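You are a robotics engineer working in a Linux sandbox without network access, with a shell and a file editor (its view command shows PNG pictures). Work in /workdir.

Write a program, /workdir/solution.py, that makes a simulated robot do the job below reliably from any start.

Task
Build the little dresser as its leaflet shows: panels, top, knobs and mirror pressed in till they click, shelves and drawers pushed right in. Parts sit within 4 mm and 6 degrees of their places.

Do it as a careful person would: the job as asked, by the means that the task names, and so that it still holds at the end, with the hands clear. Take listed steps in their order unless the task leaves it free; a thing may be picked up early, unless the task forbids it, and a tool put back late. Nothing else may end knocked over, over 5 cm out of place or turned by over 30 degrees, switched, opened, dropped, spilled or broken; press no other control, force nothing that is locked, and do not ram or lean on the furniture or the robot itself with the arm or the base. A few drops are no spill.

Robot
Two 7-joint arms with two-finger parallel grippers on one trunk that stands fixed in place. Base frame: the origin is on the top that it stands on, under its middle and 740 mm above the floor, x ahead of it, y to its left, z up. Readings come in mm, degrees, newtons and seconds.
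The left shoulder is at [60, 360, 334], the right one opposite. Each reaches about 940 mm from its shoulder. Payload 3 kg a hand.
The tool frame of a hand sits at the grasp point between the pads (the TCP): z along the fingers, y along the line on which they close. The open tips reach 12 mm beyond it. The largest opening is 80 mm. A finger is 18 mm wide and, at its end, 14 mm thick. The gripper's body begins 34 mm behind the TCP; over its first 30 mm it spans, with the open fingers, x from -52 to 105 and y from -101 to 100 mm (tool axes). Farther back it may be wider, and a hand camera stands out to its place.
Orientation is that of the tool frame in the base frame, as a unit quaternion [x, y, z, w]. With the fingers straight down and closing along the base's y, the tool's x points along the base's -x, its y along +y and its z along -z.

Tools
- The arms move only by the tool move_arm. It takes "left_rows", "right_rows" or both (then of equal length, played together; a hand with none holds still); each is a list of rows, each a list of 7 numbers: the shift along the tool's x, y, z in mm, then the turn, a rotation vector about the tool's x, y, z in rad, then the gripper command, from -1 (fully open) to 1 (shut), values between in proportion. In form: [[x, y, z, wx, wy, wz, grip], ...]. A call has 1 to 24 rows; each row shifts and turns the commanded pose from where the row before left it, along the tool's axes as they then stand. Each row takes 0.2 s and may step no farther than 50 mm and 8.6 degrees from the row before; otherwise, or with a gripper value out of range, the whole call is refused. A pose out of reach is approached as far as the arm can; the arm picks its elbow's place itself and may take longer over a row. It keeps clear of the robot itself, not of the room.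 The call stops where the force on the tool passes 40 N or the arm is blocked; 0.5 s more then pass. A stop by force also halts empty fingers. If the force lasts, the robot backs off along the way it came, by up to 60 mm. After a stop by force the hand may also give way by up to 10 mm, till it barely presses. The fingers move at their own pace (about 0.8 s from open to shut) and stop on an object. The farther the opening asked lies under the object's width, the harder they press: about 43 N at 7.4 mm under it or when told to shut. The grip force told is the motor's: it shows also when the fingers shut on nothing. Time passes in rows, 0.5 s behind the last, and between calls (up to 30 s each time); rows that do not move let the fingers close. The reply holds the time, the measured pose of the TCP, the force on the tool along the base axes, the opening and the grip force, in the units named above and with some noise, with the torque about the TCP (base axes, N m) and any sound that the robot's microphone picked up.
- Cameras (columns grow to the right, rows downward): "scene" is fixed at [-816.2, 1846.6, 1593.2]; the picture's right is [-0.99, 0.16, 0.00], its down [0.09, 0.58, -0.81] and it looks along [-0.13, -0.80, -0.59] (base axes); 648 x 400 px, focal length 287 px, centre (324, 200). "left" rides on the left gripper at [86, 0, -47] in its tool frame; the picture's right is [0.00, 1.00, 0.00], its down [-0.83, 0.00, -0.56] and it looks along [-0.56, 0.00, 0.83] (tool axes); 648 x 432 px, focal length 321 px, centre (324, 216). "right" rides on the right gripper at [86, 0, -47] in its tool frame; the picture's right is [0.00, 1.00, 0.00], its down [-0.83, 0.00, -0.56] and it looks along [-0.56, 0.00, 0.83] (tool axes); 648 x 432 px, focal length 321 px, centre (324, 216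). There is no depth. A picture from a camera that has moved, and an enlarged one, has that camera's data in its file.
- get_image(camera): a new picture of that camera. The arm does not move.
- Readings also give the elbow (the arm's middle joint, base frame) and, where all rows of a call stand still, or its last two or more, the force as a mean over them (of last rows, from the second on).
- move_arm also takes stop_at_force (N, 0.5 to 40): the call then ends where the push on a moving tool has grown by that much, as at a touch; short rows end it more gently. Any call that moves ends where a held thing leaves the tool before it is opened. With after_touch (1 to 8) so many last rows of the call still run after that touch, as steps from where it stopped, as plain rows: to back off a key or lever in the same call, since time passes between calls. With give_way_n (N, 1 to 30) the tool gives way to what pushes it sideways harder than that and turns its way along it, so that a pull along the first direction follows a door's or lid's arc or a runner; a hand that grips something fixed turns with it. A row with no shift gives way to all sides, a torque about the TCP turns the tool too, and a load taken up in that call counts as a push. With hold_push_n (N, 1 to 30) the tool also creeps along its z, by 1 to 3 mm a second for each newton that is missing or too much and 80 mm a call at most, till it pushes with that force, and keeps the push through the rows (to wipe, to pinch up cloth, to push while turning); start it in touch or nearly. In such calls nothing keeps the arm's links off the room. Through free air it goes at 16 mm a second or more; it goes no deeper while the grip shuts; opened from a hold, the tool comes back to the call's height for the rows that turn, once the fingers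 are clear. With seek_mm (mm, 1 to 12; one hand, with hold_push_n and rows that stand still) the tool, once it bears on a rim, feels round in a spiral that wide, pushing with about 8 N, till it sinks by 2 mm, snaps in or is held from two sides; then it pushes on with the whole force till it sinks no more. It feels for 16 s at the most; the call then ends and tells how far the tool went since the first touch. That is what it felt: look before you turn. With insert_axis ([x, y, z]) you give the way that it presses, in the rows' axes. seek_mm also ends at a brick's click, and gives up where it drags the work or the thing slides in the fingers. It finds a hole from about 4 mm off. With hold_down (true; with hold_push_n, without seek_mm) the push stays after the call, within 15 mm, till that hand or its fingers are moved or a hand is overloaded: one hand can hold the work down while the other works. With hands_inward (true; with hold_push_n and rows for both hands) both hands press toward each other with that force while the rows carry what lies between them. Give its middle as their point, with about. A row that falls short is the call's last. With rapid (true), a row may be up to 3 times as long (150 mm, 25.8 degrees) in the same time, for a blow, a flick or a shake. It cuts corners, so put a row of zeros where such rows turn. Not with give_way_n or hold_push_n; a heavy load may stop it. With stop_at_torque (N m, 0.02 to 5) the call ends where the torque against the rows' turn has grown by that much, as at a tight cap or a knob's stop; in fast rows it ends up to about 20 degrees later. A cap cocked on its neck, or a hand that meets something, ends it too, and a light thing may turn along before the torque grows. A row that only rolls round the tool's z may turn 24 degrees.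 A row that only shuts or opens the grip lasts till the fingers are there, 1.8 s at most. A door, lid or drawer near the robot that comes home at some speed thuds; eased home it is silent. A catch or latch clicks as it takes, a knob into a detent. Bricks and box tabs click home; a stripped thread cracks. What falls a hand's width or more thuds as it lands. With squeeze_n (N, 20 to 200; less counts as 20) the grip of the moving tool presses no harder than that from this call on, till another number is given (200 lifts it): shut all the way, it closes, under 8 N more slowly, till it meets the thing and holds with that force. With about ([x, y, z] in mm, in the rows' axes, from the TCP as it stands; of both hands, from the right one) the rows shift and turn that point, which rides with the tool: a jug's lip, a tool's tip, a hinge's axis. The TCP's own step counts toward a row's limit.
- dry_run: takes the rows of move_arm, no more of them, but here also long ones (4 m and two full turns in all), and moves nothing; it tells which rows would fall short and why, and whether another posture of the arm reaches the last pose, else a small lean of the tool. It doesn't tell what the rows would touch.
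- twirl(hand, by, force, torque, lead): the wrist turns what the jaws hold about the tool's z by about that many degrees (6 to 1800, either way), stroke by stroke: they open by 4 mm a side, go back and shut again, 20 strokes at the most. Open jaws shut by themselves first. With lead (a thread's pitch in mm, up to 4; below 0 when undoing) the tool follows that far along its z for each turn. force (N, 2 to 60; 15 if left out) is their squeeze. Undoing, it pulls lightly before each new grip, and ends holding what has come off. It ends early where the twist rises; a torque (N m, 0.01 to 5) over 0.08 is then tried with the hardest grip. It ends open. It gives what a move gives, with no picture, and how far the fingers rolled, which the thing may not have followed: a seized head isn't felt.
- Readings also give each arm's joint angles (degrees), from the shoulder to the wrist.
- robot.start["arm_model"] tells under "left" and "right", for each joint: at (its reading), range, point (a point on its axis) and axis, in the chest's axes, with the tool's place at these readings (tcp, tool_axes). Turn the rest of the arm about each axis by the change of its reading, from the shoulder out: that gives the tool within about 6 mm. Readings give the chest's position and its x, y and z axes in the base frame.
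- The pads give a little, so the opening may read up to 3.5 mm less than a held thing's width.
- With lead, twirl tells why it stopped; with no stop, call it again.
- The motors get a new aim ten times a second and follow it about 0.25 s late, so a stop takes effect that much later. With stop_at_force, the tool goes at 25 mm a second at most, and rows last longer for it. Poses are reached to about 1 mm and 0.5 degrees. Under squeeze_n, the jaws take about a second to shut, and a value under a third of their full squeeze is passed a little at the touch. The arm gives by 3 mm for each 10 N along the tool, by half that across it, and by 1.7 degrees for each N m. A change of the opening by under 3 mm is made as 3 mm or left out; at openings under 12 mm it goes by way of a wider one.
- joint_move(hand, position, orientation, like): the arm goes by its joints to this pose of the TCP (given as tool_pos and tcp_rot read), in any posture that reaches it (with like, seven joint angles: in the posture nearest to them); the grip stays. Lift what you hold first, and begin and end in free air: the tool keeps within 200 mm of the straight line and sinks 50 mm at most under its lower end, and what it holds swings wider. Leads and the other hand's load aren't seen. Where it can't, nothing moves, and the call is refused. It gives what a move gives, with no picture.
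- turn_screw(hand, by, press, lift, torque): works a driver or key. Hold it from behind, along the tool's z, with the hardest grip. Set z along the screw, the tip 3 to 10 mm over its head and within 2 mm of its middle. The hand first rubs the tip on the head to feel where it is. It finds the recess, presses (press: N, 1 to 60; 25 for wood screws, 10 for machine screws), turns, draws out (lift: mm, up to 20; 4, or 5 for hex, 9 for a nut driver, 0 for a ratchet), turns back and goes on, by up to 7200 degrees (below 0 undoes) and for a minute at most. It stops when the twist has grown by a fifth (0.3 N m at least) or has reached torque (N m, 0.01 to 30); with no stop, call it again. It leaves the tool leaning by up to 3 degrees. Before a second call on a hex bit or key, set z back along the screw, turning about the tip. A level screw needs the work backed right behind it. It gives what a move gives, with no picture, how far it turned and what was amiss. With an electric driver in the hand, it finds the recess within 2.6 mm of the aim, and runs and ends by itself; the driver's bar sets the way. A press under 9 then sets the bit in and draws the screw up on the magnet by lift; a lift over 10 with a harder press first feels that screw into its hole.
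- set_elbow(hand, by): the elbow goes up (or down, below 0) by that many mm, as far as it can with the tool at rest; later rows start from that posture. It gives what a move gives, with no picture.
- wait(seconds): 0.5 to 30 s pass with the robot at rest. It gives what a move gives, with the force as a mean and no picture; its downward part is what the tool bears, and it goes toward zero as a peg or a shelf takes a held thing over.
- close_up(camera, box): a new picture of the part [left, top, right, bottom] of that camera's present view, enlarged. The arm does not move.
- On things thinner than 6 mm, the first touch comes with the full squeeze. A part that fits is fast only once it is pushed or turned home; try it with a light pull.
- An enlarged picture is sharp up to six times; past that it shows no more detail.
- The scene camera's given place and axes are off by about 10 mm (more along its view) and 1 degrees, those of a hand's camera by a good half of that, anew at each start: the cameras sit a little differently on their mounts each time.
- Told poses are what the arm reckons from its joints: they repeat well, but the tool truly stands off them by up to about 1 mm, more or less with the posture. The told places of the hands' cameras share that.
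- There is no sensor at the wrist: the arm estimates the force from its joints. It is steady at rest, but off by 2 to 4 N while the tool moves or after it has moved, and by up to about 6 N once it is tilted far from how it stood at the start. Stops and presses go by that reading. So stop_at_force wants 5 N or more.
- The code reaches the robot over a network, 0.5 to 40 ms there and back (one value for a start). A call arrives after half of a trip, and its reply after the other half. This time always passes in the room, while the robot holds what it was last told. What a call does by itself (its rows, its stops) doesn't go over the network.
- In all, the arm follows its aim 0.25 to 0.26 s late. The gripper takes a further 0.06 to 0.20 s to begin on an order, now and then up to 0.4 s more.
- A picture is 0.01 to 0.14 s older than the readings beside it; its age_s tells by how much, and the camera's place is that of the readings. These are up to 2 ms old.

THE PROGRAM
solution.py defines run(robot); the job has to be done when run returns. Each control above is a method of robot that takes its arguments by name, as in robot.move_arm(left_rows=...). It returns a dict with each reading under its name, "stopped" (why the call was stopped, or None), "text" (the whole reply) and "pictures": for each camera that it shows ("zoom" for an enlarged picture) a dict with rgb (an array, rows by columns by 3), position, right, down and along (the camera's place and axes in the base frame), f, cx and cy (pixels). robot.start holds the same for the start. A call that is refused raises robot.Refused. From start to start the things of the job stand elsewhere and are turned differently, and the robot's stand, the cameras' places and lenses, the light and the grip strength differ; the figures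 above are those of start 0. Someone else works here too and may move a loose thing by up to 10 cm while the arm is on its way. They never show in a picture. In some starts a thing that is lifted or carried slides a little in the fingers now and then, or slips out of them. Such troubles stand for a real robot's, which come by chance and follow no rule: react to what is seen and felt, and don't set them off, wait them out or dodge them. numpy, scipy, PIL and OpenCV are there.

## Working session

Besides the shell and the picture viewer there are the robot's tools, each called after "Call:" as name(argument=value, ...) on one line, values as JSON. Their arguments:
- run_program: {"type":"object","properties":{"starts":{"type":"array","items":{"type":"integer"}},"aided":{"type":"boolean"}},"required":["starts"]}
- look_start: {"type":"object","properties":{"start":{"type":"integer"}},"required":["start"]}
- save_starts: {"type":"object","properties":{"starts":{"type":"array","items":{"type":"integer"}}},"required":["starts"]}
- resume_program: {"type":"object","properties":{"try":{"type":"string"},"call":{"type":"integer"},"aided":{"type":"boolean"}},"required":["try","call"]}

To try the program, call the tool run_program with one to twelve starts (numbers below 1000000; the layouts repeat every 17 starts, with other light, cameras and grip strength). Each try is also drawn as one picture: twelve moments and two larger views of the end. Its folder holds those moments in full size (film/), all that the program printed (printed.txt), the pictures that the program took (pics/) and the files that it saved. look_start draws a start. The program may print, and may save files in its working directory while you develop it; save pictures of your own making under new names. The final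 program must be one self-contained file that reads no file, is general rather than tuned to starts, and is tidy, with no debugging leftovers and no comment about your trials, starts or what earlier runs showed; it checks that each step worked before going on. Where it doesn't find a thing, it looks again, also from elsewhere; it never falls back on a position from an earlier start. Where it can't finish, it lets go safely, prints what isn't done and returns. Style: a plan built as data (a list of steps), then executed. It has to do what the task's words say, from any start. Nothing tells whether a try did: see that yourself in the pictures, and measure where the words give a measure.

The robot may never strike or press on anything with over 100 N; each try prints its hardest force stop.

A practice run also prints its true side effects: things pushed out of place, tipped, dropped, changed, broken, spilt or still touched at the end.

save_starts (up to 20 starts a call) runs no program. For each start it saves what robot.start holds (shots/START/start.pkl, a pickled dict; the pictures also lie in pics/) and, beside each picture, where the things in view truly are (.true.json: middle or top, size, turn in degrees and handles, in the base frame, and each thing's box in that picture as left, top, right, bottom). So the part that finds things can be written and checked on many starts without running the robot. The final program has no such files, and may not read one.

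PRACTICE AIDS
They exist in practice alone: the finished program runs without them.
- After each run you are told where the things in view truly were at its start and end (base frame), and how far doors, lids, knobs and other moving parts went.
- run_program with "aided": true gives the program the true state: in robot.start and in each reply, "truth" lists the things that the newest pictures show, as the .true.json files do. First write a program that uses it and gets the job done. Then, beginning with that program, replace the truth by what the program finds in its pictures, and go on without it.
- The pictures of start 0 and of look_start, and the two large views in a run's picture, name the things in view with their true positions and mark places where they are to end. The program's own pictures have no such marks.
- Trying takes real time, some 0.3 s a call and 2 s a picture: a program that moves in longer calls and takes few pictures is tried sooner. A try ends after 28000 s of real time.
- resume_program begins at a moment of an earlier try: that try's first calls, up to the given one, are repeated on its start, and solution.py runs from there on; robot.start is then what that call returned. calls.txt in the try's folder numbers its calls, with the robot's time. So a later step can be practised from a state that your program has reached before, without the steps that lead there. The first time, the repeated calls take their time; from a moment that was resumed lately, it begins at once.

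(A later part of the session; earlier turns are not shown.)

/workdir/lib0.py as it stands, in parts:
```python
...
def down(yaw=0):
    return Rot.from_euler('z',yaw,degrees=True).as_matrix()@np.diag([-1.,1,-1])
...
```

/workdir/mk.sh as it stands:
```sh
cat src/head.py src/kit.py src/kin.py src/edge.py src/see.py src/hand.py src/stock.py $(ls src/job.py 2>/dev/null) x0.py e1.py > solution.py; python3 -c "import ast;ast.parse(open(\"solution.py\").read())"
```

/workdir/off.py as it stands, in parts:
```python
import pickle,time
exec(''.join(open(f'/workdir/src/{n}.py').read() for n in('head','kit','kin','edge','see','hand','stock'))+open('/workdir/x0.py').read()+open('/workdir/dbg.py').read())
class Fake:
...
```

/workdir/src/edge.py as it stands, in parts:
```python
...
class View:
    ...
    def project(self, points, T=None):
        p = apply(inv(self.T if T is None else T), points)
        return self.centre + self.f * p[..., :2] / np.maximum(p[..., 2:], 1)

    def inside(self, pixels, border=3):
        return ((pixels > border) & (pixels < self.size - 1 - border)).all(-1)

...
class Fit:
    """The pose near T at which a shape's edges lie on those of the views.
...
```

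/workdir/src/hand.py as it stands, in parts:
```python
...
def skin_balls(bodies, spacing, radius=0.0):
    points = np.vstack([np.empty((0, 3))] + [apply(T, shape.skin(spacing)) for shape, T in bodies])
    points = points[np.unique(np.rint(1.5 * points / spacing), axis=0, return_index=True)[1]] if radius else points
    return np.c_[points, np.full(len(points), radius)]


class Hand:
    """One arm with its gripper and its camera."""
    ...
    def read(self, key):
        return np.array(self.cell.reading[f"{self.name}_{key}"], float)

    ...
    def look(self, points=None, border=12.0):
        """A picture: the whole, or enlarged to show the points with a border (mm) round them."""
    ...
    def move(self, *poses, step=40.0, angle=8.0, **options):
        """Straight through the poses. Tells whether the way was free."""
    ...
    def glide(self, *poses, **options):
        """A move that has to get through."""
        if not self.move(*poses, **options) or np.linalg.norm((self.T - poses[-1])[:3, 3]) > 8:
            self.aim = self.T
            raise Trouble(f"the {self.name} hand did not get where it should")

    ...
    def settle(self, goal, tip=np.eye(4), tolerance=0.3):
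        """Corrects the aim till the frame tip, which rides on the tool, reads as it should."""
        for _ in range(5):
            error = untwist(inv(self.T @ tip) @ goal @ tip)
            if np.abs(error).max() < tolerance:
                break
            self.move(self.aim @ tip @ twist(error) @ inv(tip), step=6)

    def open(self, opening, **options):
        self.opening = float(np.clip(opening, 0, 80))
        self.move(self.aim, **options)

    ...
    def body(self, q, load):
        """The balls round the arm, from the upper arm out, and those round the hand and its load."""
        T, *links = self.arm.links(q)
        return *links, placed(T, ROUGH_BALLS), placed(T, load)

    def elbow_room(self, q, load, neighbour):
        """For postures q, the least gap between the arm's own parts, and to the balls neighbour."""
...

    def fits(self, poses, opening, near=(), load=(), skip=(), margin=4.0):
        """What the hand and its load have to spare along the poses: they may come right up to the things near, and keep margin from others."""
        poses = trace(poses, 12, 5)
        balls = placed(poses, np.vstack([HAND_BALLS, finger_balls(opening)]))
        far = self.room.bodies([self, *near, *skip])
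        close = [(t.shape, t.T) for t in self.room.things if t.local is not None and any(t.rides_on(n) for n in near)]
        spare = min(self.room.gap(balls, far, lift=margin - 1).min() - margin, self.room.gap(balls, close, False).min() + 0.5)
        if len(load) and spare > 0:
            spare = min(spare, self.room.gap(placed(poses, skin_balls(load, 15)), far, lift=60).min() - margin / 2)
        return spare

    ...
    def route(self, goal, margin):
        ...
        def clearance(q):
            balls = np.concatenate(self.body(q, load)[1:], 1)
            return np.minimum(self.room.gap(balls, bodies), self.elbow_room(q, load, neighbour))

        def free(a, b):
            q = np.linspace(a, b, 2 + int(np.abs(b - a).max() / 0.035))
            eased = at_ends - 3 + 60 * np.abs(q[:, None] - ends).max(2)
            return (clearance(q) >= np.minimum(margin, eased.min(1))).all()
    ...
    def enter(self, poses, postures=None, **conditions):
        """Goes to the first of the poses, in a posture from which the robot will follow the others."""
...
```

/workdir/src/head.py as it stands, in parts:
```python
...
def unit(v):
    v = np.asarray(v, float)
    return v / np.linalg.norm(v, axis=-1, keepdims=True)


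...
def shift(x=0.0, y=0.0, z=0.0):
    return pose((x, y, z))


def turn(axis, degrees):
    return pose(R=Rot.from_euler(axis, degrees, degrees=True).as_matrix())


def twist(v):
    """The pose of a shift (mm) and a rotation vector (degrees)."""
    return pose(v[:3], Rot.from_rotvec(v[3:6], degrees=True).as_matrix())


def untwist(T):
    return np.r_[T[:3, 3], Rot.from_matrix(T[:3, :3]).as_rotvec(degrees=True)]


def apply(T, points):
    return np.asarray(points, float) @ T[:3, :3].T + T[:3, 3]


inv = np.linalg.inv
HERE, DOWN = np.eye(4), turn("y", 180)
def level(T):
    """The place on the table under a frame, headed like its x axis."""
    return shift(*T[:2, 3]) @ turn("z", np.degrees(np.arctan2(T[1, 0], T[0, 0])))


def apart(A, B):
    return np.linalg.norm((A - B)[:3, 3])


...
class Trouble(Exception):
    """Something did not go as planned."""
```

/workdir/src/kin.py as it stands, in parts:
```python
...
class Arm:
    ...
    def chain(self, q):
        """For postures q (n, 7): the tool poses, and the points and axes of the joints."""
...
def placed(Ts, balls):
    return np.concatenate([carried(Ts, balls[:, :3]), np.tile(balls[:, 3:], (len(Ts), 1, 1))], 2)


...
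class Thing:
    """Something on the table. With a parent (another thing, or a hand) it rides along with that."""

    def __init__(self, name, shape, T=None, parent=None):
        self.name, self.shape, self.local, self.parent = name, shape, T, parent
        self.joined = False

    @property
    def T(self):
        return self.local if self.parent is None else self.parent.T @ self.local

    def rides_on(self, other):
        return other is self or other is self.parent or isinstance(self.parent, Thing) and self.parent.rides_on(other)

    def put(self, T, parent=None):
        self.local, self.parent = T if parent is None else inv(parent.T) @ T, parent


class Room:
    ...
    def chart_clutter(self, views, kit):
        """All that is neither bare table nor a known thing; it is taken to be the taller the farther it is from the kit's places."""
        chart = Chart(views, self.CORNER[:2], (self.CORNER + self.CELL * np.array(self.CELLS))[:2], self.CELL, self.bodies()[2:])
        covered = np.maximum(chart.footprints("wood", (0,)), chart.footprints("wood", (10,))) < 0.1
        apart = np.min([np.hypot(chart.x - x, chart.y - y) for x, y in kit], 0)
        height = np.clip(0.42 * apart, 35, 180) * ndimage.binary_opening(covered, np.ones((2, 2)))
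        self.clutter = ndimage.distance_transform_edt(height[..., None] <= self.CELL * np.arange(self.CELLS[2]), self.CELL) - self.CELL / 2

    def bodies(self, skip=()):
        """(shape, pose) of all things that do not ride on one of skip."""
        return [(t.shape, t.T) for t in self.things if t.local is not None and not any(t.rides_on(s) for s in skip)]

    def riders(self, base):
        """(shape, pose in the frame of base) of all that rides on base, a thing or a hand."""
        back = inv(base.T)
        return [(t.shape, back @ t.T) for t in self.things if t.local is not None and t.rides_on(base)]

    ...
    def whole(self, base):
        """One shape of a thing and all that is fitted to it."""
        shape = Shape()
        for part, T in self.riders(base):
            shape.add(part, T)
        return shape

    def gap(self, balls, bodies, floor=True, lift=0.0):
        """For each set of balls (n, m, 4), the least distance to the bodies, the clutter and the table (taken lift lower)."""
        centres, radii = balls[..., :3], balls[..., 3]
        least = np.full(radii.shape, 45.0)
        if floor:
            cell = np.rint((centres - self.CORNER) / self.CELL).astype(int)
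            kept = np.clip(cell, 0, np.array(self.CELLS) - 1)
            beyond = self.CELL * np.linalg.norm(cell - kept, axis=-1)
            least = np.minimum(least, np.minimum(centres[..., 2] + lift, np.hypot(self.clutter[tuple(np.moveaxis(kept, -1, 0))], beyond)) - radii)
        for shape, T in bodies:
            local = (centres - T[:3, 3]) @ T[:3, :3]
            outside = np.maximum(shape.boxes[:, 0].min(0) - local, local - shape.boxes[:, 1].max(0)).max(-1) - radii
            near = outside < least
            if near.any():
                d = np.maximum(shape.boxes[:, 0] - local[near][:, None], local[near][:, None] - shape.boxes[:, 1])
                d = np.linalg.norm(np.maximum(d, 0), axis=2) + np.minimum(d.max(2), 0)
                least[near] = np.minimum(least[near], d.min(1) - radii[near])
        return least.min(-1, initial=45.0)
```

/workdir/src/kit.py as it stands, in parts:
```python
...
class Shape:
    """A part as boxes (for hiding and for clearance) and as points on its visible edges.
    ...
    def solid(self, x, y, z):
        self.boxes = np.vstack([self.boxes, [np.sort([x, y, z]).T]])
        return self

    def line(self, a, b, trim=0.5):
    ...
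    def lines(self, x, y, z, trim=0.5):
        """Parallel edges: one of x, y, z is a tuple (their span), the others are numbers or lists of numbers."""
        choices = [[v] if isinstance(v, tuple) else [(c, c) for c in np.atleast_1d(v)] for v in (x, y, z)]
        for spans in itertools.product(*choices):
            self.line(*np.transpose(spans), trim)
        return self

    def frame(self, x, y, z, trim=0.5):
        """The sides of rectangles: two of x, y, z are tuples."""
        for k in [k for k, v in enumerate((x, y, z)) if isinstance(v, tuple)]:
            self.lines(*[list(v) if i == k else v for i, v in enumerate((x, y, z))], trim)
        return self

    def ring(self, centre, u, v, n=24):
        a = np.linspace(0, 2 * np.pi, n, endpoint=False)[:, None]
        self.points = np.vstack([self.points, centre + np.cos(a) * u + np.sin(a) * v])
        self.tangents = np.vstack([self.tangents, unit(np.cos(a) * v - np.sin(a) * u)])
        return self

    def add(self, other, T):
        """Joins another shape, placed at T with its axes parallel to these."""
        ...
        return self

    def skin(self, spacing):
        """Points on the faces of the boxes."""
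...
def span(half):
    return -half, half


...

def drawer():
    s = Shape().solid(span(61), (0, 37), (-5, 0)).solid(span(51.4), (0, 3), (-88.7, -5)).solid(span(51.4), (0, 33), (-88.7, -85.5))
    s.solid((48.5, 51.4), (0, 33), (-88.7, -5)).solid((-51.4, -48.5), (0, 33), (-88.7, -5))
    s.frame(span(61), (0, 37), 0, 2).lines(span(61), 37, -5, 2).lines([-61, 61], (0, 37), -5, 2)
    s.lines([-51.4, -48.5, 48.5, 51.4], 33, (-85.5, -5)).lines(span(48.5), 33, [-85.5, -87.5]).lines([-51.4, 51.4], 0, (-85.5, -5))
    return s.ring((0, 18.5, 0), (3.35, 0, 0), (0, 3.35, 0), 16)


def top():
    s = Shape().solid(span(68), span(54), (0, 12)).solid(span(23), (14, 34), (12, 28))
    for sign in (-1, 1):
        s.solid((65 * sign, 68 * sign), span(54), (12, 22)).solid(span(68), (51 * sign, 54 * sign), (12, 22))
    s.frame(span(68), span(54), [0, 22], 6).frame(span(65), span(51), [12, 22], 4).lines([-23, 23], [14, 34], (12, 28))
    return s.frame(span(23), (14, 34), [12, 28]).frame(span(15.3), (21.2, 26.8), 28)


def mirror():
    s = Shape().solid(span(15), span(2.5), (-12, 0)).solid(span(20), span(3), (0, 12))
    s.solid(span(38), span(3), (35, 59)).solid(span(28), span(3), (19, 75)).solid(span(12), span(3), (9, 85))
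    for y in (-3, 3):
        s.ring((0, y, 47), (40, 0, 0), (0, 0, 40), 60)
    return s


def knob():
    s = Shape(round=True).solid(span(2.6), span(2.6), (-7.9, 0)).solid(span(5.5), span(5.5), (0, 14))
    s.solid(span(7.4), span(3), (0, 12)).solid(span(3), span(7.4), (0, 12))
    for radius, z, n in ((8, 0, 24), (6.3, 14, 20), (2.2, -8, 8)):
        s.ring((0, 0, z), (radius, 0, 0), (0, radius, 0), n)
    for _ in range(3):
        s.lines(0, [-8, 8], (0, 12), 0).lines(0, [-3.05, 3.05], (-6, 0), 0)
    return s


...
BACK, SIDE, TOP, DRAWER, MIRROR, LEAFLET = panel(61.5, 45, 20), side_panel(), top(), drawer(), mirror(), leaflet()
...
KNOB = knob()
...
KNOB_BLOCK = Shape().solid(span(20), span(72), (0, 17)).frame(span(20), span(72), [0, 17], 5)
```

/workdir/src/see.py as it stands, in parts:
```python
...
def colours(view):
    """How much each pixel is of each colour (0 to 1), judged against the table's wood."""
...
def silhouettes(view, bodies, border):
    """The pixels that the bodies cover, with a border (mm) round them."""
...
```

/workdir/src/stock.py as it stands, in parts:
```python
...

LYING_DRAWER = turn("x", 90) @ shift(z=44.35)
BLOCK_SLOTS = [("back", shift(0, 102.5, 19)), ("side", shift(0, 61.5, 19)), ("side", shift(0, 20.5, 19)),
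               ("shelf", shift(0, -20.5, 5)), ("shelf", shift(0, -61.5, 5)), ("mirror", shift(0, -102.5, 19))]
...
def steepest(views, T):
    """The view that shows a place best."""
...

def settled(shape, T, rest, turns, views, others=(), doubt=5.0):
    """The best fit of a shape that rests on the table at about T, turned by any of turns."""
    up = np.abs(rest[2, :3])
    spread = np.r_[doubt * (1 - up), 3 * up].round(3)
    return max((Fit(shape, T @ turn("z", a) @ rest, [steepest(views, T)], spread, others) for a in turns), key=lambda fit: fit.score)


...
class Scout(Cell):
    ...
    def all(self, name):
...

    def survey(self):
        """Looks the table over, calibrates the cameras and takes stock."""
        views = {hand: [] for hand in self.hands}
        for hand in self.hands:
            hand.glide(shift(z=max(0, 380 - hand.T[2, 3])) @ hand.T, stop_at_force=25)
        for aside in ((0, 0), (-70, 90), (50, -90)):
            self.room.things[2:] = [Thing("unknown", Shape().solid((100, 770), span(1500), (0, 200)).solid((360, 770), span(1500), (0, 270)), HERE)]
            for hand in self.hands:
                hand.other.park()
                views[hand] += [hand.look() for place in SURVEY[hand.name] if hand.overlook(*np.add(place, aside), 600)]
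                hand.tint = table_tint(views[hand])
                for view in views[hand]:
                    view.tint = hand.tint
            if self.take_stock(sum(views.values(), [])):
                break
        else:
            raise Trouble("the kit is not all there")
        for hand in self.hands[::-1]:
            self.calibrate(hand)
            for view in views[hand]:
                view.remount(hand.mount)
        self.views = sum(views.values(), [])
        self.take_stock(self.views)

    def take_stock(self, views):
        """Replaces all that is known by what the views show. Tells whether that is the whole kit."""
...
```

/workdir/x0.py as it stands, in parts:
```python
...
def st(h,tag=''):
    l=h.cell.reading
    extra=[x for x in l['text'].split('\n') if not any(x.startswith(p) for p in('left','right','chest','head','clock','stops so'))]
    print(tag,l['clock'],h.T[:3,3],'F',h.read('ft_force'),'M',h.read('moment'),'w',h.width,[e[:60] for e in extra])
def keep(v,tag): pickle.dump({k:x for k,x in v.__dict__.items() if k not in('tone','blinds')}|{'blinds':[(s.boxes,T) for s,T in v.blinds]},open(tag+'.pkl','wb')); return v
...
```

View /workdir/pics/m1.png

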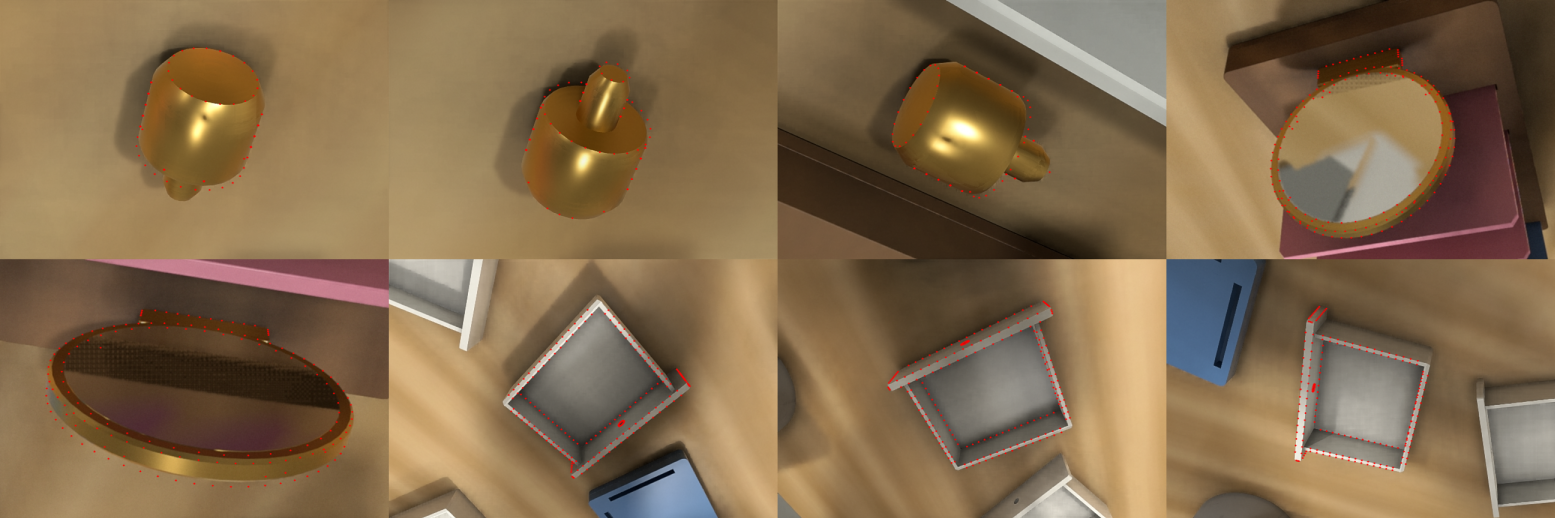

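```bash
cd /workdir
python3 - <<'E'
s=open('src/kit.py').read()
a=s.index('def drawer():'); b=s.index('def top():')
s=s[:a]+'''def drawer():
    s = Shape().solid(span(61), (0, 37), (-5, 0)).solid(span(51.5), (0, 3), (-88.9, -5)).solid(span(51.5), (0, 33), (-88.9, -85.5))
    s.solid((48.5, 51.5), (0, 33), (-88.9, -5)).solid((-51.5, -48.5), (0, 33), (-88.9, -5))
    s.frame(span(61), (0, 37), [-5, 0], 2).lines([-61, 61], 37, (-5, 0)).lines([-51.5, 51.5], 0, (-85.5, -5))
    s.lines([-51.5, -48.5, 48.5, 51.5], 33, (-85.5, -5)).lines(span(48.5), 33, [-85.5, -88.9]).frame(span(48.5), 3, (-85.5, -5))
    return s.ring((0, 18.5, 0), (3.3, 0, 0), (0, 3.3, 0), 16)


'''+s[b:]
a=s.index('def mirror():'); b=s.index('def knob():')
s=s[:a]+'''def mirror():
    s = Shape().solid(span(15), span(2.5), (-12, 0)).solid(span(20), span(3), (0, 10)).lines(span(20), [-3, 3], 0).lines([-20, 20], span(3), 0)
    for a in np.radians([12, 28, 45, 62, 78]):
        s.solid(span(39.5 * np.cos(a)), span(3), (47.5 - 39.5 * np.sin(a), 47.5 + 39.5 * np.sin(a)))
    for y, radius in itertools.product((-3, 3), (36, 39.6)):
        s.ring((0, y, 47.5), (radius, 0, 0), (0, 0, radius), 40)
    return s


'''+s[b:]
open('src/kit.py','w').write(s)

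s=open('src/kin.py').read()
s=s.replace('''        self.joined = False
''','''        self.fitted = False
''').replace('''    def rides_on(self''','''    @property
    def root(self):
        return self.parent.root if isinstance(self.parent, Thing) else self

    def rides_on(self''')
s=s.replace("self.CELL) - self.CELL / 2","self.CELL) - self.CELL")
s=s.replace('''        shape = Shape()
        for part, T in self.riders(base):
            shape.add(part, T)
        return shape''','''        shape = Shape(base.shape.round)
        for part, T in self.riders(base):
            shape.add(part, T)
        return shape''')
s=s.replace("t.local is not None and ","")
s=s.replace('''    def gap(self''','''    def ground(self, skip):
        """A function that tells, for points on the table, how far they lie from what stands on it."""
        x, y = np.meshgrid(*[self.CORNER[k] + self.CELL * np.arange(self.CELLS[k]) for k in (0, 1)], indexing="ij")
        spare = self.gap(np.stack([x, y, 0 * x + 8, 0 * x], -1).reshape(-1, 1, 4), self.bodies(skip), lift=50).reshape(x.shape)
        return lambda points: ndimage.map_coordinates(spare, np.moveaxis((points - self.CORNER)[..., :2] / self.CELL, -1, 0), order=1, cval=-1)

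    def gap(self''')
open('src/kin.py','w').write(s)

s=open('src/hand.py').read()
s=s.replace("t.local is not None and ","").replace("skip=(), margin=4.0):","skip=(), margin=2.0):")
s=s.replace("close = [(t.shape, t.T) for t in self.room.things if any(t.rides_on(n) for n in near)]","close = [(t.shape, t.T) for t in self.room.things if any(t.rides_on(n) for n in near) and not any(t.rides_on(s) for s in skip)]")
s=s.replace('''    @property
    def other(self):''','''    @property
    def held(self):
        return next((thing for thing in self.room.things if thing.parent is self), None)

    @property
    def other(self):''')
s=s.replace('''            balls = np.concatenate(self.body(q, load)[1:], 1)
            return np.minimum(self.room.gap(balls, bodies), self.elbow_room(q, load, neighbour))
''','''            balls = np.concatenate(self.body(q, load)[1:], 1)
            spare = np.minimum(self.room.gap(balls, bodies), self.elbow_room(q, load, neighbour))
            if self.held and self.held.name == "plinth":
                spare = np.minimum(spare, 1000 * ((arm.chain(q)[0] @ self.held.local)[:, 2, 2] - 0.88))
            return spare
''')
open('src/hand.py','w').write(s)

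s=open('src/stock.py').read()
s=s.replace('''LYING_DRAWER = turn("x", 90) @ shift(z=44.35)
''','''LYING_DRAWER, STANDING_DRAWER = turn("x", 90) @ shift(z=44.45), shift(0, -18.5, 88.9)
LYING_KNOB, KNOB_HOLES = shift(z=8) @ turn("x", 90) @ shift(z=-4), [shift(0, y, 18) for y in (-50, 0, 50)]
''')
s=s.replace('''def settled(shape, T, rest, turns, views, others=(), doubt=5.0):
    """The best fit of a shape that rests on the table at about T, turned by any of turns."""
    up = np.abs(rest[2, :3])
    spread = np.r_[doubt * (1 - up), 3 * up].round(3)
    return max((Fit(shape, T @ turn("z", a) @ rest, [steepest(views, T)], spread, others) for a in turns), key=lambda fit: fit.score)
''','''def settled(shape, T, rest, turns, views, others=(), doubt=5.0, swing=3.0):
    """The best fit of a shape that rests on the table at about T, turned by any of turns."""
    fits = [Fit(shape, T @ turn("z", a) @ rest, [steepest(views, T)], (doubt, doubt, 0, 0, 0, swing), others, inv(rest)) for a in turns]
    return max(fits, key=lambda fit: fit.score)


class Missing(Trouble):
    """A thing is not where it was."""

    def __init__(self, thing):
        super().__init__(f"the {thing.name} is not where it was")
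        self.thing = thing
''')
s=s.replace('''        self.views = sum(views.values(), [])
        self.take_stock(self.views)
''','''        self.take_stock(sum(views.values(), []))
        self.find_knobs(self.all("knob block")[0].T[:2, 3] + (-40, 0), 3)
        for drawer in self.all("drawer"):
            self.face_drawer(drawer)
''')
s+='''
    def overlook(self, place, height=430):
        """The hand, an empty one if possible, whose camera now looks down on a place."""
        for hand in sorted(self.hands, key=lambda hand: 1000 * bool(hand.held) + abs(np.linalg.norm(place - hand.arm.points[0, :2]) - 450)):
            if np.linalg.norm((hand.T @ hand.camera @ shift(z=height))[:3, 3] - (*place, 0)) < 30 or hand.overlook(*place, height):
                return hand
        raise Trouble("no camera gets there")

    def around(self, thing):
        """What may hide a thing."""
        return [(shape, T) for shape, T in self.room.bodies([thing])[2:] if apart(T, thing.T) < 350]

    def face_drawer(self, drawer):
        """Tells a drawer's front from its back, in an enlarged picture."""
        corners = self.room.corners(drawer)
        shown = lambda hand: hand.lens.inside(hand.lens.project(corners, hand.T @ hand.camera), (20, 20)).all() and hand.T[2, 3] < 450 \\
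            and hand.lens.project(corners, hand.T @ hand.camera)[:, 1].max() < 290
        hand = next(filter(shown, self.hands), None) or self.overlook(corners.mean(0)[:2])
        drawer.put(settled(DRAWER, level(drawer.T @ inv(LYING_DRAWER)), LYING_DRAWER, (0, 90, 180, 270), [hand.look(corners)], self.around(drawer)).T)

    def find_knobs(self, place, count):
        """Looks round a place till it has found that many more knobs, lying or in their block."""
        count += len(self.all("knob"))
        holes = [self.all("knob block")[0].T @ hole for hole in KNOB_HOLES]
        for aside in ((0, 0), (40, -70), (-60, 80), (30, 120), (-110, -60)):
            hand = self.overlook(place + aside)
            view = hand.look(np.array([(*(place + aside), 0)]), 190)
            hiding = [(t.shape, t.T) for t in self.room.things if t.name in ("leaflet", "mirror", "knob")]
            gold = colours(view)["gold"] * ~silhouettes(view, hiding + view.blinds, 3)
            size = 16 * view.f / view.T[2, 3]
            gold = cv2.GaussianBlur(gold.astype(np.float32), (0, 0), 0.35 * size)
            peaks = np.argwhere((gold == ndimage.maximum_filter(gold, int(1.6 * size))) & (gold > 0.12))
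            for pixel in sorted(peaks, key=lambda k: -gold[tuple(k)])[:count - len(self.all("knob")) + 3]:
                near = [hole for hole in holes if np.linalg.norm(view.project(apply(hole, (0, 0, 8))) - pixel[::-1]) < 0.6 * size]
                point = view.meets(pixel[::-1], 25 if near else 8)
                close, others = hand.look(point[None], 22), self.room.bodies()[2:]
                fits = [Fit(KNOB, hole, [close], (2, 2, 0, 0, 0, 0), [body for body in others if body[0] is not KNOB_BLOCK]) for hole in near]
                fits += [settled(KNOB, shift(*point[:2]), LYING_KNOB, range(0, 360, 30), [close], others, 2.5, 12)] * (not near)
                fit = max(fits, key=lambda fit: fit.score)
                log("knob?", point, near and "in block", fit.score)
                if fit.score > 0.42 and all(apart(fit.T, knob.T) > 10 for knob in self.all("knob")):
                    self.add("knob", fit.T)
                if len(self.all("knob")) == count:
                    return
        raise Trouble("a knob is nowhere to be seen")

    def measure(self, thing, views, doubt=3.0):
        """Corrects the place of a thing that rests on the table, with all that is fitted to it."""
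        pivot = inv(thing.T) @ shift(*self.room.corners(thing).mean(0))
        spread = (doubt, doubt, 0.3, 0.1, 0.1, (3 if thing.name == "knob" else 0.6) * doubt)
        others = [body for body in self.around(thing) if thing.name != "knob" or body[0] is not KNOB_BLOCK or thing.T[2, 3] < 15]
        fit = Fit(self.room.whole(thing), thing.T, views, spread, others, pivot)
        log("measure", thing.name, fit.score, fit.offset * fit.spread, fit.doubt[[0, 1, 5]])
        if fit.score < 0.4:
            raise Missing(thing)
        thing.put(fit.T)

    def find_again(self, thing):
        """Looks from above for a thing that has been moved."""
        raise Trouble(f"the {thing.name} is lost")
'''
open('src/stock.py','w').write(s)

s=open('src/edge.py').read()
s=s.replace('''    def inside(self''','''    def meets(self, pixel, z):
        """The point at height z that a pixel shows."""
        ray = self.T[:3, :3] @ np.r_[(pixel - self.centre) / self.f, 1]
        return self.T[:3, 3] + ray * (z - self.T[2, 3]) / ray[2]

    def inside(self''').replace("(pixels > border) & (pixels < self.size - 1 - border)","(pixels > border) & (pixels < self.size - 1 - np.array(border))")
open('src/edge.py','w').write(s)
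E
cat > src/job.py <<'E'


# ---------------------------------------------------------------- how the parts are held

# T: the tool in the part's frame. short: how far from home the fingers have to let go of the part.
Grip = namedtuple("Grip", "T width opening cost short")
# entry: how far the part goes into its seat. clear: the height over the seat from which it is brought in.
Kind = namedtuple("Kind", "grips entry clear turns clicks")
# seat: the pose in the dresser, for a place in it. check: what else has to hold there.
Spot = namedtuple("Spot", "T seat cost check", defaults=(None, 0.0, lambda: True))
Option = namedtuple("Option", "cost hand grip postures spot")


def pinches(at, closing, leans, width, opening, cost=0.0, short=0.0):
    """Grips from the part's +z, either way round. They close along its y turned by closing, and lean about that line."""
    return [Grip(shift(*at) @ turn("z", closing) @ turn("y", lean) @ DOWN @ turn("z", flip), width, opening, cost + abs(lean) / 15, short)
            for lean in leans for flip in (0, 180)]


LEANS = (0, -15, 15, -30, 30)
BOSS_GRIPS = [grip._replace(cost=grip.cost + 0.7 * (grip.T[1, 0] < 0)) for grip in pinches((0, 24, 28), 90, LEANS + (-40, 40), 46, 62)]
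DRAWER_GRIPS = [grip for x in (0, -25, 25) for grip in pinches((x, 18.5, 5), 0, [0], 37, 52, abs(x) / 10, 10.5)]
DRAWER_GRIPS += [grip for x in (-50, 50) for z, lean in ((-34, 45), (-44, 45), (-40, 38), (-32, 52), (-45, 90), (-45, 75))
                 for grip in pinches((x, 28 if lean < 60 else 24, z), 90, [lean], 3, 18, -lean / 15 + abs(lean - 45) / 15, 99)]
KNOB_GRIPS = [grip for closing in (0, 90, 45, 135) for grip in pinches((0, 0, 15), closing, [0], 16, 28)]
KNOB_GRIPS += [grip for lean, z in ((45, 14.3), (52, 14), (60, 13.3)) for grip in pinches((0, 8.2, z), 90, [lean], 16, 26, -2, 2)]
KNOB_GRIPS += pinches((0, 6.5, 6), 90, [90], 16, 26, -6, 99)
KNOB_GRIPS += [Grip(shift(x, 6.5, 3) @ turn("x", 90) @ turn("z", flip), 22, 32, 1.5, 99) for x in (0, -5, 5) for flip in (0, 180)]
KINDS = {
    "plinth": Kind([grip._replace(T=shift(z=140) @ grip.T) for grip in BOSS_GRIPS], 0, 0, (0,), False),
    "back": Kind(pinches((0, 0, 116), 0, LEANS, 5, 18), 9, 70, (0, 180), True),
    "side": Kind(pinches((0, 0, 116), 0, LEANS, 5, 18), 9, 150, (0, 180), True),
    "top": Kind(BOSS_GRIPS, 8, 95, (0,), True),
    "shelf": Kind(pinches((0, 0, 82), 0, LEANS, 4, 16), 88, 150, (0, 180), False),
    "drawer": Kind(DRAWER_GRIPS, 84, 150, (0,), False),
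    "knob": Kind(KNOB_GRIPS, 8, 70, range(0, 360, 30), True),
    "mirror": Kind(pinches((0, 0, 72), 0, LEANS, 6, 18), 12, 80, (0, 180), True)}


def tipped(angle):
    """The dresser tipped over the lower edge of its back."""
    return shift(y=54) @ turn("x", -angle) @ shift(y=-54)


def tipping(start, end):
    """The dresser's poses while it is tipped from one angle to another, as a function of the first."""
    return lambda T: [T @ inv(tipped(start)) @ tipped(a) for a in np.linspace(start, end, 13)[1:]]


def lifting(height):
    return lambda T: [shift(z=height) @ T]


class Planner(Scout):
    """Chooses hands, grips and places."""

    @contextmanager
    def supposing(self, part, T, parent=None):
        was = part.local, part.parent
        part.put(T, parent)
        try:
            yield
        finally:
            part.local, part.parent = was

    def load(self, part, grip):
        return [(shape, inv(grip.T) @ T) for shape, T in self.room.riders(part)]

    def lift(self, part):
        return lifting(70 if part.root is part else 155)

    def pick_way(self, part, grip, motion):
        """Tool poses: for the last look, at the grip, and on with the part."""
        return [part.T @ grip.T @ shift(z=-90)] + [T @ grip.T for T in [part.T] + motion(part.T)]

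    def lead(self, part, spot, height):
        """The part's pose at a height over its spot. A side keeps off the back panel till it is nearly down."""
        T = spot.T if spot.seat is None else self.dresser.T @ spot.seat
        return shift(*(-6 * (part.name == "side" and height > 12) * self.dresser.T[:3, 1])) @ shift(z=height) @ T

    def place_way(self, part, grip, spot):
        """Tool poses: over the spot, where the fingers let go, and away."""
        heights = (70, 0) if spot.seat is None else (KINDS[part.name].clear, grip.short)
        way = [self.lead(part, spot, height) @ grip.T for height in heights]
        return way + [way[-1] @ shift(z=-70)]

    def pickup(self, hand, part, grip, motion, lets_go=False):
        """The option of taking a part with this hand and grip, if there is one."""
        way = self.pick_way(part, grip, motion)
        way += [way[-1] @ shift(z=-70)] * lets_go
        if min(T[2, 3] + 20 for T in way) < 0 or way[0][2, 2] > -0.2:
            return None
        spare = hand.fits(way[:2], grip.opening, [part.root])
        spare = spare > 0 and min(spare, hand.fits(way[1:], grip.opening, [part.root], skip=[part]))
        postures = spare > 0 and hand.postures(way, self.load(part, grip), [part] * lets_go)
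        return Option(grip.cost + postures[0][0] + 1 / (spare + 1), hand, grip, postures, None) if postures else None

    def placing(self, pick, part, spot):
        """The option pick, continued to a spot, if that can be done."""
        way, load = self.place_way(part, pick.grip, spot), self.load(part, pick.grip)
        if way[0][2, 2] > -0.2 or (spot.seat is not None and pick.grip.short > 50):
            return None
        near = [] if spot.seat is None else [self.dresser]
        spare = pick.hand.fits(way[:2], pick.grip.opening, near, load, [part])
        spare = spare > 0 and min(spare, pick.hand.fits(way[1:], pick.grip.opening, near, skip=[part]))
        postures = spare > 0 and pick.hand.postures(way, load, [part])
        return pick._replace(cost=pick.cost + postures[0][0] + spot.cost + 1 / (spare + 1), spot=spot) if postures else None

    def transfer(self, part, spots, enough=99):
        """The best option of getting a part to one of the spots in one grip."""
        if part.parent in self.hands:
            picks = {0: Option(0, part.parent, self.grips[part.parent]._replace(T=inv(part.local)), None, None)}
            pairs = [(picks[0].grip, part.parent)]
        else:
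            picks, pairs = {}, list(itertools.product(sorted(KINDS[part.name].grips, key=lambda grip: grip.cost), self.hands))
        found = []
        for spot in spots:
            options = []
            for k, (grip, hand) in enumerate(pairs):
                if grip.cost + spot.cost + 3.5 > min((option.cost for option in found + options), default=np.inf):
                    break
                if k not in picks:
                    picks[k] = self.pickup(hand, part, grip, self.lift(part))
                options += filter(None, [picks[k] and self.placing(picks[k], part, spot)])
            if options and spot.check():
                found.append(min(options, key=lambda option: option.cost))
            if len(found) >= enough or (len(picks) == len(pairs) and not any(picks.values())):
                break
        return min(found, key=lambda option: option.cost, default=None)

    def seats(self, name, seat):
        return [Spot(None, seat @ turn("z", a)) for a in KINDS[name].turns]

    def free_spots(self, part, rest, outline, rating, check, most):
        """Spots where a part may be set down as rest has it, with bare table under the points outline; the best rated first."""
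        places = np.array([(x, y, a) for x in range(60, 620, 20) for y in range(-560, 960, 20) for a in range(0, 360, 15)], float)
        costs, ground = rating(places[:, :2], np.radians(places[:, 2])), self.room.ground([part, *self.hands])
        places, costs = places[costs < 12], costs[costs < 12]
        c, s = np.cos(np.radians(places[:, 2])), np.sin(np.radians(places[:, 2]))
        spare = np.full(len(places), 45.0)
        for u, v in outline:
            kept = spare > 7
            spare[kept] = np.minimum(spare[kept], ground(np.c_[places[:, 0] + c * u - s * v, places[:, 1] + s * u + c * v, 0 * c][kept]))
        costs = np.where(spare > 7, costs + 25 / spare.clip(1), np.inf)
        for _ in range(most):
            k = costs.argmin()
            if not np.isfinite(costs[k]):
                return
            T = shift(*places[k, :2]) @ turn("z", places[k, 2]) @ rest
            yield Spot(T, None, costs[k], lambda T=T: self.holds_with(part, T, check))
            costs[(np.linalg.norm(places[:, :2] - places[k, :2], axis=1) < 50) & (np.abs((places[:, 2] - places[k, 2] + 180) % 360 - 180) < 25)] = np.inf

    def holds_with(self, part, T, check):
        with self.supposing(part, T):
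            return bool(check())

    def stages(self, part, rest, check):
        """Spots where a part can be set down to be gripped anew."""
        def rating(places, yaws):
            handy = np.min([((np.linalg.norm(places - hand.arm.points[0, :2], axis=1) - 520) / 130) ** 2 for hand in self.hands], 0)
            return handy + np.linalg.norm(places - part.T[:2, 3], axis=1) / 300 + np.linalg.norm(places - self.dresser.T[:2, 3], axis=1) / 400
        outline = apply(rest, self.room.whole(part).skin(25))[:, :2]
        return self.free_spots(part, rest, np.unique(outline.round(-1), axis=0), rating, check, 80)

    def tip_option(self, start, end):
        options = [self.pickup(hand, self.dresser, grip, tipping(start, end), True)
                   for hand in self.hands for grip in KINDS["plinth"].grips if grip.T[1, 2] > 0.4]
        return min(filter(None, options), key=lambda option: option.cost, default=None)

    def sites(self):
        """Spots where the dresser can be laid on its back, with all its seats in reach."""
        def rating(places, yaws):
            heading = np.c_[-np.sin(yaws), np.cos(yaws)]
            rays = [places + 138 * heading - hand.arm.points[0, :2] for hand in self.hands]
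            return np.min([((np.linalg.norm(ray, axis=1) - 520) / 130) ** 2 + (2 * (unit(ray) * heading).sum(1)) ** 2 for ray in rays], 0) \
                + np.linalg.norm(places - self.dresser.T[:2, 3], axis=1) / 300
        outline = list(itertools.product(np.linspace(-68, 68, 6), np.linspace(-66, 235, 14)))
        return self.free_spots(self.dresser, HERE, outline, rating, self.workable, 80)

    def workable(self):
        """Whether the dresser can be laid down where it stands, and be filled there."""
        arc = [self.dresser.T @ tipped(a) for a in (0, 30, 60, 90)]
        if self.room.gap(placed(arc, skin_balls(self.room.riders(self.dresser), 20)), self.room.bodies([self.dresser]), lift=50).min() < 6:
            return False
        if not self.tip_option(0, 90):
            return False
        with self.supposing(self.dresser, arc[-1]):
            return all(self.reachable(step.part, step.seat) for step in PLAN if step.part in ("shelf", "drawer", "knob"))

    def reachable(self, name, seat):
        """Whether some hand can put a part of this kind into a seat, even one that it had to take lying down."""
        part = next(part for part in self.all(name) if not part.fitted)
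        if name == "shelf":
            return self.transfer(part, self.seats(name, seat), 1)
        grips = [grip for grip in KINDS[name].grips if 0 < grip.short < 50]
        return any(self.placing(Option(0, hand, grip, None, None), part, spot) for grip in grips for spot in self.seats(name, seat) for hand in self.hands)


# ---------------------------------------------------------------- building

class Builder(Planner):
    """Carries the steps out."""

    def __init__(self, robot):
        super().__init__(robot)
        self.grips = {}

    # -- taking and setting down

    def take(self, option, part, motion):
        """Looks at a part once more, grips it and moves it as motion says."""
        hand, grip = option.hand, option.grip
        hand.open(grip.opening)
        hand.enter(self.pick_way(part, grip, motion), option.postures)
        view = hand.look(self.room.corners(part), 20)
        self.measure(part.root, [view])
        if part.root is not part:
            fit = Fit(part.shape, part.T, [view], (0.7, 0.4, 0.3, 0.4, 0.3, 0.3), self.around(part))
            log("in block", fit.score, fit.offset * fit.spread)
        T = part.T if part.root is part else fit.T
        hand.glide(T @ grip.T @ shift(z=-28))
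        hand.settle(T @ grip.T @ shift(z=-28))
        hand.glide(hand.aim @ shift(z=28), step=5, stop_at_force=10)
        hand.open(0)
        log("grip", part.name, hand.name, hand.width, untwist(inv(T @ grip.T) @ hand.T))
        if not -4 < hand.width - grip.width < 2.5 or hand.width < 1.2:
            self.let_go(hand, grip.opening)
            raise Missing(part.root)
        off = untwist(inv(T @ grip.T) @ hand.T) * (1, 0, 1, 0, 1, 0)
        part.local, part.parent, self.grips[hand] = inv(grip.T @ twist(off)), hand, grip
        hand.glide(*[P @ inv(part.local) for P in motion(T)], step=40 if len(motion(T)) == 1 else 8)
        self.check_hold(hand)

    def check_hold(self, hand):
        part = hand.held
        if hand.width < max(1.2, self.grips[hand].width - 5):
            part.put(part.T)
            raise Missing(part)

    def regard(self, hand, part, views):
        """Corrects how a part lies in the fingers."""
        self.check_hold(hand)
        for doubt in (1.5, 7):
            fit = Fit(self.room.whole(part), part.T, views, (doubt, 0.3, doubt, 0.4, doubt, 0.4), self.around(part), inv(part.local))
            log("in hand", part.name, fit.score, fit.offset * fit.spread)
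            if fit.score > 0.45:
                return part.put(fit.T, hand)

    def let_go(self, hand, opening):
        hand.aim = hand.T
        hand.open(opening)
        hand.glide(hand.aim @ shift(z=-25), step=10)
        hand.glide(hand.aim @ shift(z=-45))

    def set_down(self, hand, part, spot):
        self.regard(hand, part, [hand.look(self.room.corners(part))])
        hand.glide(shift(z=15) @ spot.T @ inv(part.local))
        hand.settle(shift(z=15) @ spot.T @ inv(part.local), part.local)
        hand.move(shift(z=-15.5) @ hand.aim, step=3, stop_at_force=10)
        self.check_hold(hand)
        log("set down", untwist(inv(spot.T) @ part.T))
        if part.T[2, 3] - spot.T[2, 3] > 3:
            raise Trouble(f"the {part.name} does not come down on the table")
        part.put(shift(*(part.T - spot.T)[:2, 3]) @ spot.T)
        self.let_go(hand, self.grips[hand].opening)

    # -- fitting

    def press(self, hand, most, deepest):
        """Down in small steps till it clicks, bears with most newtons, or the TCP is at deepest. Tells whether it clicked."""
        heard = len(self.sounds)
        while hand.read("ft_force")[2] - self.tare < most and hand.T[2, 3] > deepest and hand.T[2, 3] - hand.aim[2, 3] < 16:
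            hand.move(shift(z=-1.5) @ hand.aim)
            log("  press", hand.T[2, 3] - deepest, hand.read("ft_force")[2] - self.tare, self.sounds[heard:])
            if self.clicked(heard):
                break
        hand.move(hand.T)
        return self.clicked(heard)

    def clicked(self, since):
        return any("snap" in sound for sound in self.sounds[since:])

    def insert(self, hand, part, spot):
        """Lines a part up with its seat by sight, feels it in, and presses it home or as far as the fingers can go."""
        kind, grip, dresser = KINDS[part.name], self.grips[hand], self.dresser
        tool = lambda height: self.lead(part, spot, height) @ inv(part.local)
        height = lambda: (part.T - self.lead(part, spot, 0))[2, 3]
        far = hand.look(self.room.corners(dresser))
        self.measure(dresser, [far])
        self.regard(hand, part, [hand.look(self.room.corners(part), 20)])
        for attempt in range(4):
            hand.glide(tool(kind.entry + 22))
            near = hand.look(np.vstack([self.room.corners(part), apply(self.lead(part, spot, 0), part.shape.boxes.reshape(-1, 3))]), 25)
            self.regard(hand, part, [near])
            self.measure(dresser, [near] if attempt else [far, near], 1.5)
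            hand.glide(tool(max(kind.entry + 3.1, 12.1 * (part.name == "side"))), step=10)
            hand.glide(tool(kind.entry + 2.5), step=3)
            hand.settle(tool(kind.entry + 2.5), part.local @ shift(z=-min(kind.entry, 12) * (part.name != "shelf") - 77 * (part.name == "drawer")))
            self.tare, heard = hand.read("ft_force")[2], len(self.sounds)
            descend = lambda to, step, force: hand.move(shift(z=to - height()) @ hand.aim, step=step, stop_at_force=force)
            free = descend(max(kind.entry - 6, grip.short), 2, 8)
            log("entered", free, height(), hand.read("ft_force"))
            if height() > kind.entry - 3 and attempt:
                hand.move(hand.aim, hand.aim, hold_push_n=10, seek_mm=4, insert_axis=(-hand.aim[2, :3]).tolist())
                hand.aim = hand.T
                log("seek", height(), self.reading["stopped"])
            if height() < kind.entry - 3:
                break
            hand.glide(shift(z=10) @ hand.aim, step=5)
        else:
            raise Trouble(f"the {part.name} does not find its seat")
        for force in (8, 16):
            if height() > grip.short + 4 and descend(grip.short + 3, 5, force):
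                break
        if grip.short:
            descend(grip.short, 2, 10)
        elif not self.clicked(heard):
            self.press(hand, 36 if kind.clicks else 9, hand.T[2, 3] - height() - 6)
        log("in", height(), self.sounds[heard:])
        if height() > grip.short + 4:
            hand.glide(tool(kind.entry + 22), step=8)
            raise Trouble(f"the {part.name} jams")
        part.put(self.lead(part, spot, 0), dresser)
        part.fitted = not grip.short and (self.clicked(heard) or not kind.clicks)
        self.let_go(hand, grip.opening)

    def push_home(self, part):
        """Presses a part that is in its seat with the closed fingertips."""
        kind = KINDS[part.name]
        head = {"drawer": (0, 18.5, 0), "top": (0, 0, 12)}.get(part.name, (0, 0, part.shape.boxes[:, 1, 2].max()))
        grips = [grip for closing in (0, 90) for grip in pinches(np.add(head, (0, 0, 14)), closing, [0], 0, 0)]
        options = [self.pickup(hand, part, grip, lambda T: []) for hand in self.hands for grip in grips]
        option = min(filter(None, options), key=lambda option: option.cost, default=None)
        if not option:
            raise Trouble(f"no hand gets at the {part.name}")
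        hand = option.hand
        hand.open(0)
        hand.enter(self.pick_way(part, option.grip, lambda T: []), option.postures)
        self.measure(self.dresser, [hand.look(self.room.corners(self.dresser))])
        home = part.T @ option.grip.T @ shift(z=2)
        hand.glide(shift(z=20) @ home)
        self.tare, heard = hand.read("ft_force")[2], len(self.sounds)
        hand.move(home, step=3, stop_at_force=8)
        if not self.clicked(heard):
            self.press(hand, 36 if kind.clicks else 6, home[2, 3] - 5)
        above = (hand.T - home)[2, 3]
        log("pushed", above, self.sounds[heard:])
        part.fitted = abs(above) < 2 and (self.clicked(heard) or not kind.clicks)
        hand.glide(shift(z=70) @ hand.aim)
        if not part.fitted:
            raise Trouble(f"the {part.name} is not home")

    def carry(self, option, part):
        hand = option.hand
        log("carry", part.name, hand.name, option.cost, untwist(option.grip.T), option.spot.seat is None and untwist(option.spot.T))
        if hand.held is not part:
            self.take(option, part, self.lift(part))
        for _ in range(3):
            way = self.place_way(part, option.grip._replace(T=inv(part.local)), option.spot)
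            postures = hand.postures(way, self.room.riders(hand))
            if postures:
                break
        hand.enter(way, postures)
        self.check_hold(hand)
        if option.spot.seat is None:
            self.set_down(hand, part, option.spot)
        else:
            self.insert(hand, part, option.spot)

    def bring(self, part, spots, enough=99):
        """Gets a part to one of the spots, a function that lists them; if need be by way of a place on the table."""
        option = self.transfer(part, spots(), enough)
        if not option and part.name in RESTS:
            rest = RESTS[part.name] if part.name != "drawer" or part.T[2, 2] < 0.7 else STANDING_DRAWER
            stage = self.transfer(part, self.stages(part, rest, lambda: self.transfer(part, itertools.islice(spots(), 25), 1)), 1)
            if stage:
                self.carry(stage, part)
                option = self.transfer(part, spots(), enough)
        if not option:
            raise Trouble(f"no grip gets the {part.name} to its place")
        self.carry(option, part)

    # -- the steps

    def fit(self, name, seat):
        seats = lambda: self.seats(name, seat)
        loose = [part for part in self.all(name) if not part.fitted]
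        part = next((part for part in loose if part.parent is self.dresser or part.parent in self.hands or self.stands(part)), None)
        part = part or self.handiest(loose)
        if part.parent is not self.dresser:
            if name == "drawer" and not self.stands(part):
                self.bring(part, lambda: self.stages(part, STANDING_DRAWER, lambda: self.transfer(part, seats(), 1)), 2)
            self.bring(part, seats)
        if not part.fitted:
            self.push_home(part)

    def stands(self, part):
        return part.name == "drawer" and part.T[2, 2] > 0.9 and (part.parent is None or self.grips[part.parent].short < 50)

    def handiest(self, parts):
        """Of like parts, the one that is easiest to take in a grip that leads on."""
        def cost(part):
            grips = [grip for grip in KINDS[part.name].grips if grip.T[1, 2] > -0.85]
            options = filter(None, (self.pickup(hand, part, grip, self.lift(part)) for grip in grips for hand in self.hands))
            return min((option.cost for option in itertools.islice(options, 2)), default=np.inf)
        return min(parts, key=cost) if len(parts) > 1 else parts[0]

    def make_room(self):
        if self.dresser.parent or not self.workable():
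            self.bring(self.dresser, self.sites, 2)

    def tip(self, start, end):
        option = self.tip_option(start, end)
        if not option:
            raise Trouble("no hand can tip the dresser")
        goal = tipping(start, end)(self.dresser.T)[-1]
        self.take(option, self.dresser, tipping(start, end))
        self.dresser.put(level(self.dresser.T @ inv(tipped(end))) @ tipped(end))
        log("tipped", untwist(inv(goal) @ self.dresser.T), option.hand.read("ft_force"))
        self.let_go(option.hand, option.grip.opening)
        self.measure(self.dresser, [option.hand.look(self.room.corners(self.dresser))])


RESTS = {"plinth": HERE, "top": HERE, "drawer": LYING_DRAWER, "knob": LYING_KNOB}
Step = namedtuple("Step", "words action part seat", defaults=(None, None))
FLOORS = (18, 60.7, 102.7)


def fitting(words, part, seat):
    return Step(words, lambda builder: builder.fit(part, seat), part, seat)


PLAN = [Step("find the kit", Builder.survey),
        fitting("press the back panel in", "back", shift(0, 44, 18)),
        *[fitting(f"press the {which} side in", "side", shift(x, -3, 18) @ turn("z", 90)) for which, x in (("left", -59), ("right", 59))],
        fitting("press the top on", "top", shift(z=140)),
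        Step("stand the dresser where there is room", Builder.make_room),
        Step("lay it on its back", lambda builder: builder.tip(0, 90)),
        *[fitting(f"slide shelf {k + 1} in", "shelf", shift(0, 41, z) @ turn("x", 90)) for k, z in enumerate((58.9, 100.9))],
        *[fitting(f"push drawer {k + 1} in", "drawer", shift(0, -52, z + 0.5) @ turn("x", 90)) for k, z in enumerate(FLOORS)],
        *[fitting(f"press knob {k + 1} in", "knob", shift(0, -52, z + 18.8) @ turn("x", 90)) for k, z in enumerate(FLOORS)],
        Step("stand the dresser up", lambda builder: builder.tip(90, 0)),
        fitting("press the mirror in", "mirror", shift(0, 24, 168))]
E
cat >> x0.py <<'E'
def fmt(x):
    if isinstance(x,(float,np.floating)): return f'{x:.2f}'
    if isinstance(x,np.ndarray): return '['+' '.join(f'{v:.1f}' for v in x.ravel())+']'
    return str(x)
LOG=[]
def log(*a): LOG.append(' '.join(map(fmt,a)))
NPIC=[0]; _look=Hand.look
def _l(s,*a,**k):
    v=_look(s,*a,**k); NPIC[0]+=1; v.model=[(t.name,t.T) for t in s.room.things[2:]]; keep(v,f'v{NPIC[0]:03d}'); log('  pic',NPIC[0]); return v
Hand.look=_l
def dump(b,f):
    ts=b.room.things; ix=lambda p:None if p is None else p.name if isinstance(p,Hand) else ts.index(p)
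    pickle.dump(dict(things=[(t.name,t.local,ix(t.parent),t.fitted) for t in ts],clutter=b.room.clutter.astype(np.float16),hands=[(h.mount,h.tint,h.camera,h.opening,h.aim) for h in b.hands],clock=b.reading['clock'],reading={k:v for k,v in b.reading.items() if k not in('pictures','truth')}),open(f,'wb'))
def restore(b,f):
    d=pickle.load(open(f,'rb')); b.room.clutter=d['clutter'].astype(float)
    for n,T,p,fi in d['things'][2:]: b.add(n,T).fitted=fi
    for t,(n,T,p,fi) in zip(b.room.things,d['things']): t.parent=None if p is None else b.room.things[p] if isinstance(p,int) else b.hands[p=='right']
    b.dresser=b.all('plinth')[0]
    for h,x in zip(b.hands,d['hands']): h.mount,h.tint,h.camera,h.opening,h.aim=x
    return d
E
cat > e1.py <<'E'
import os,json,traceback
def run(robot):
    cfg=json.load(open('/workdir/cfg.json')); b=Builder(robot); first=0
    if robot.start['clock']>1: first=cfg['step']; restore(b,cfg['state'])
    try:
        for k,step in list(enumerate(PLAN))[first:cfg.get('last',99)+1]:
            t=time.process_time(); log('==',k,step.words); step.action(b); dump(b,f'state{k+1}.pkl'); log('done',k,'clock',b.reading['clock'],'cpu',time.process_time()-t)
    except Trouble as e: log('TROUBLE',e); print('TROUBLE',k,e)
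    except Exception: print(traceback.format_exc()[-900:])
    open('log.txt','w').write('\n'.join(LOG))
E
cat > lg.sh <<'E'
# sh lg.sh RUN  -> log without picture lines
for d in runs/$1*/; do echo $d; awk '/^  pic/{p=$2;next}{print (p?"#"p" ":"") $0; p=""}' $d/log.txt; done
E
echo '{"last":6}' > cfg.json; sed -i "s/'stock')/'stock','job')/" off.py; sh mk.sh
```

```text
(no output)
```

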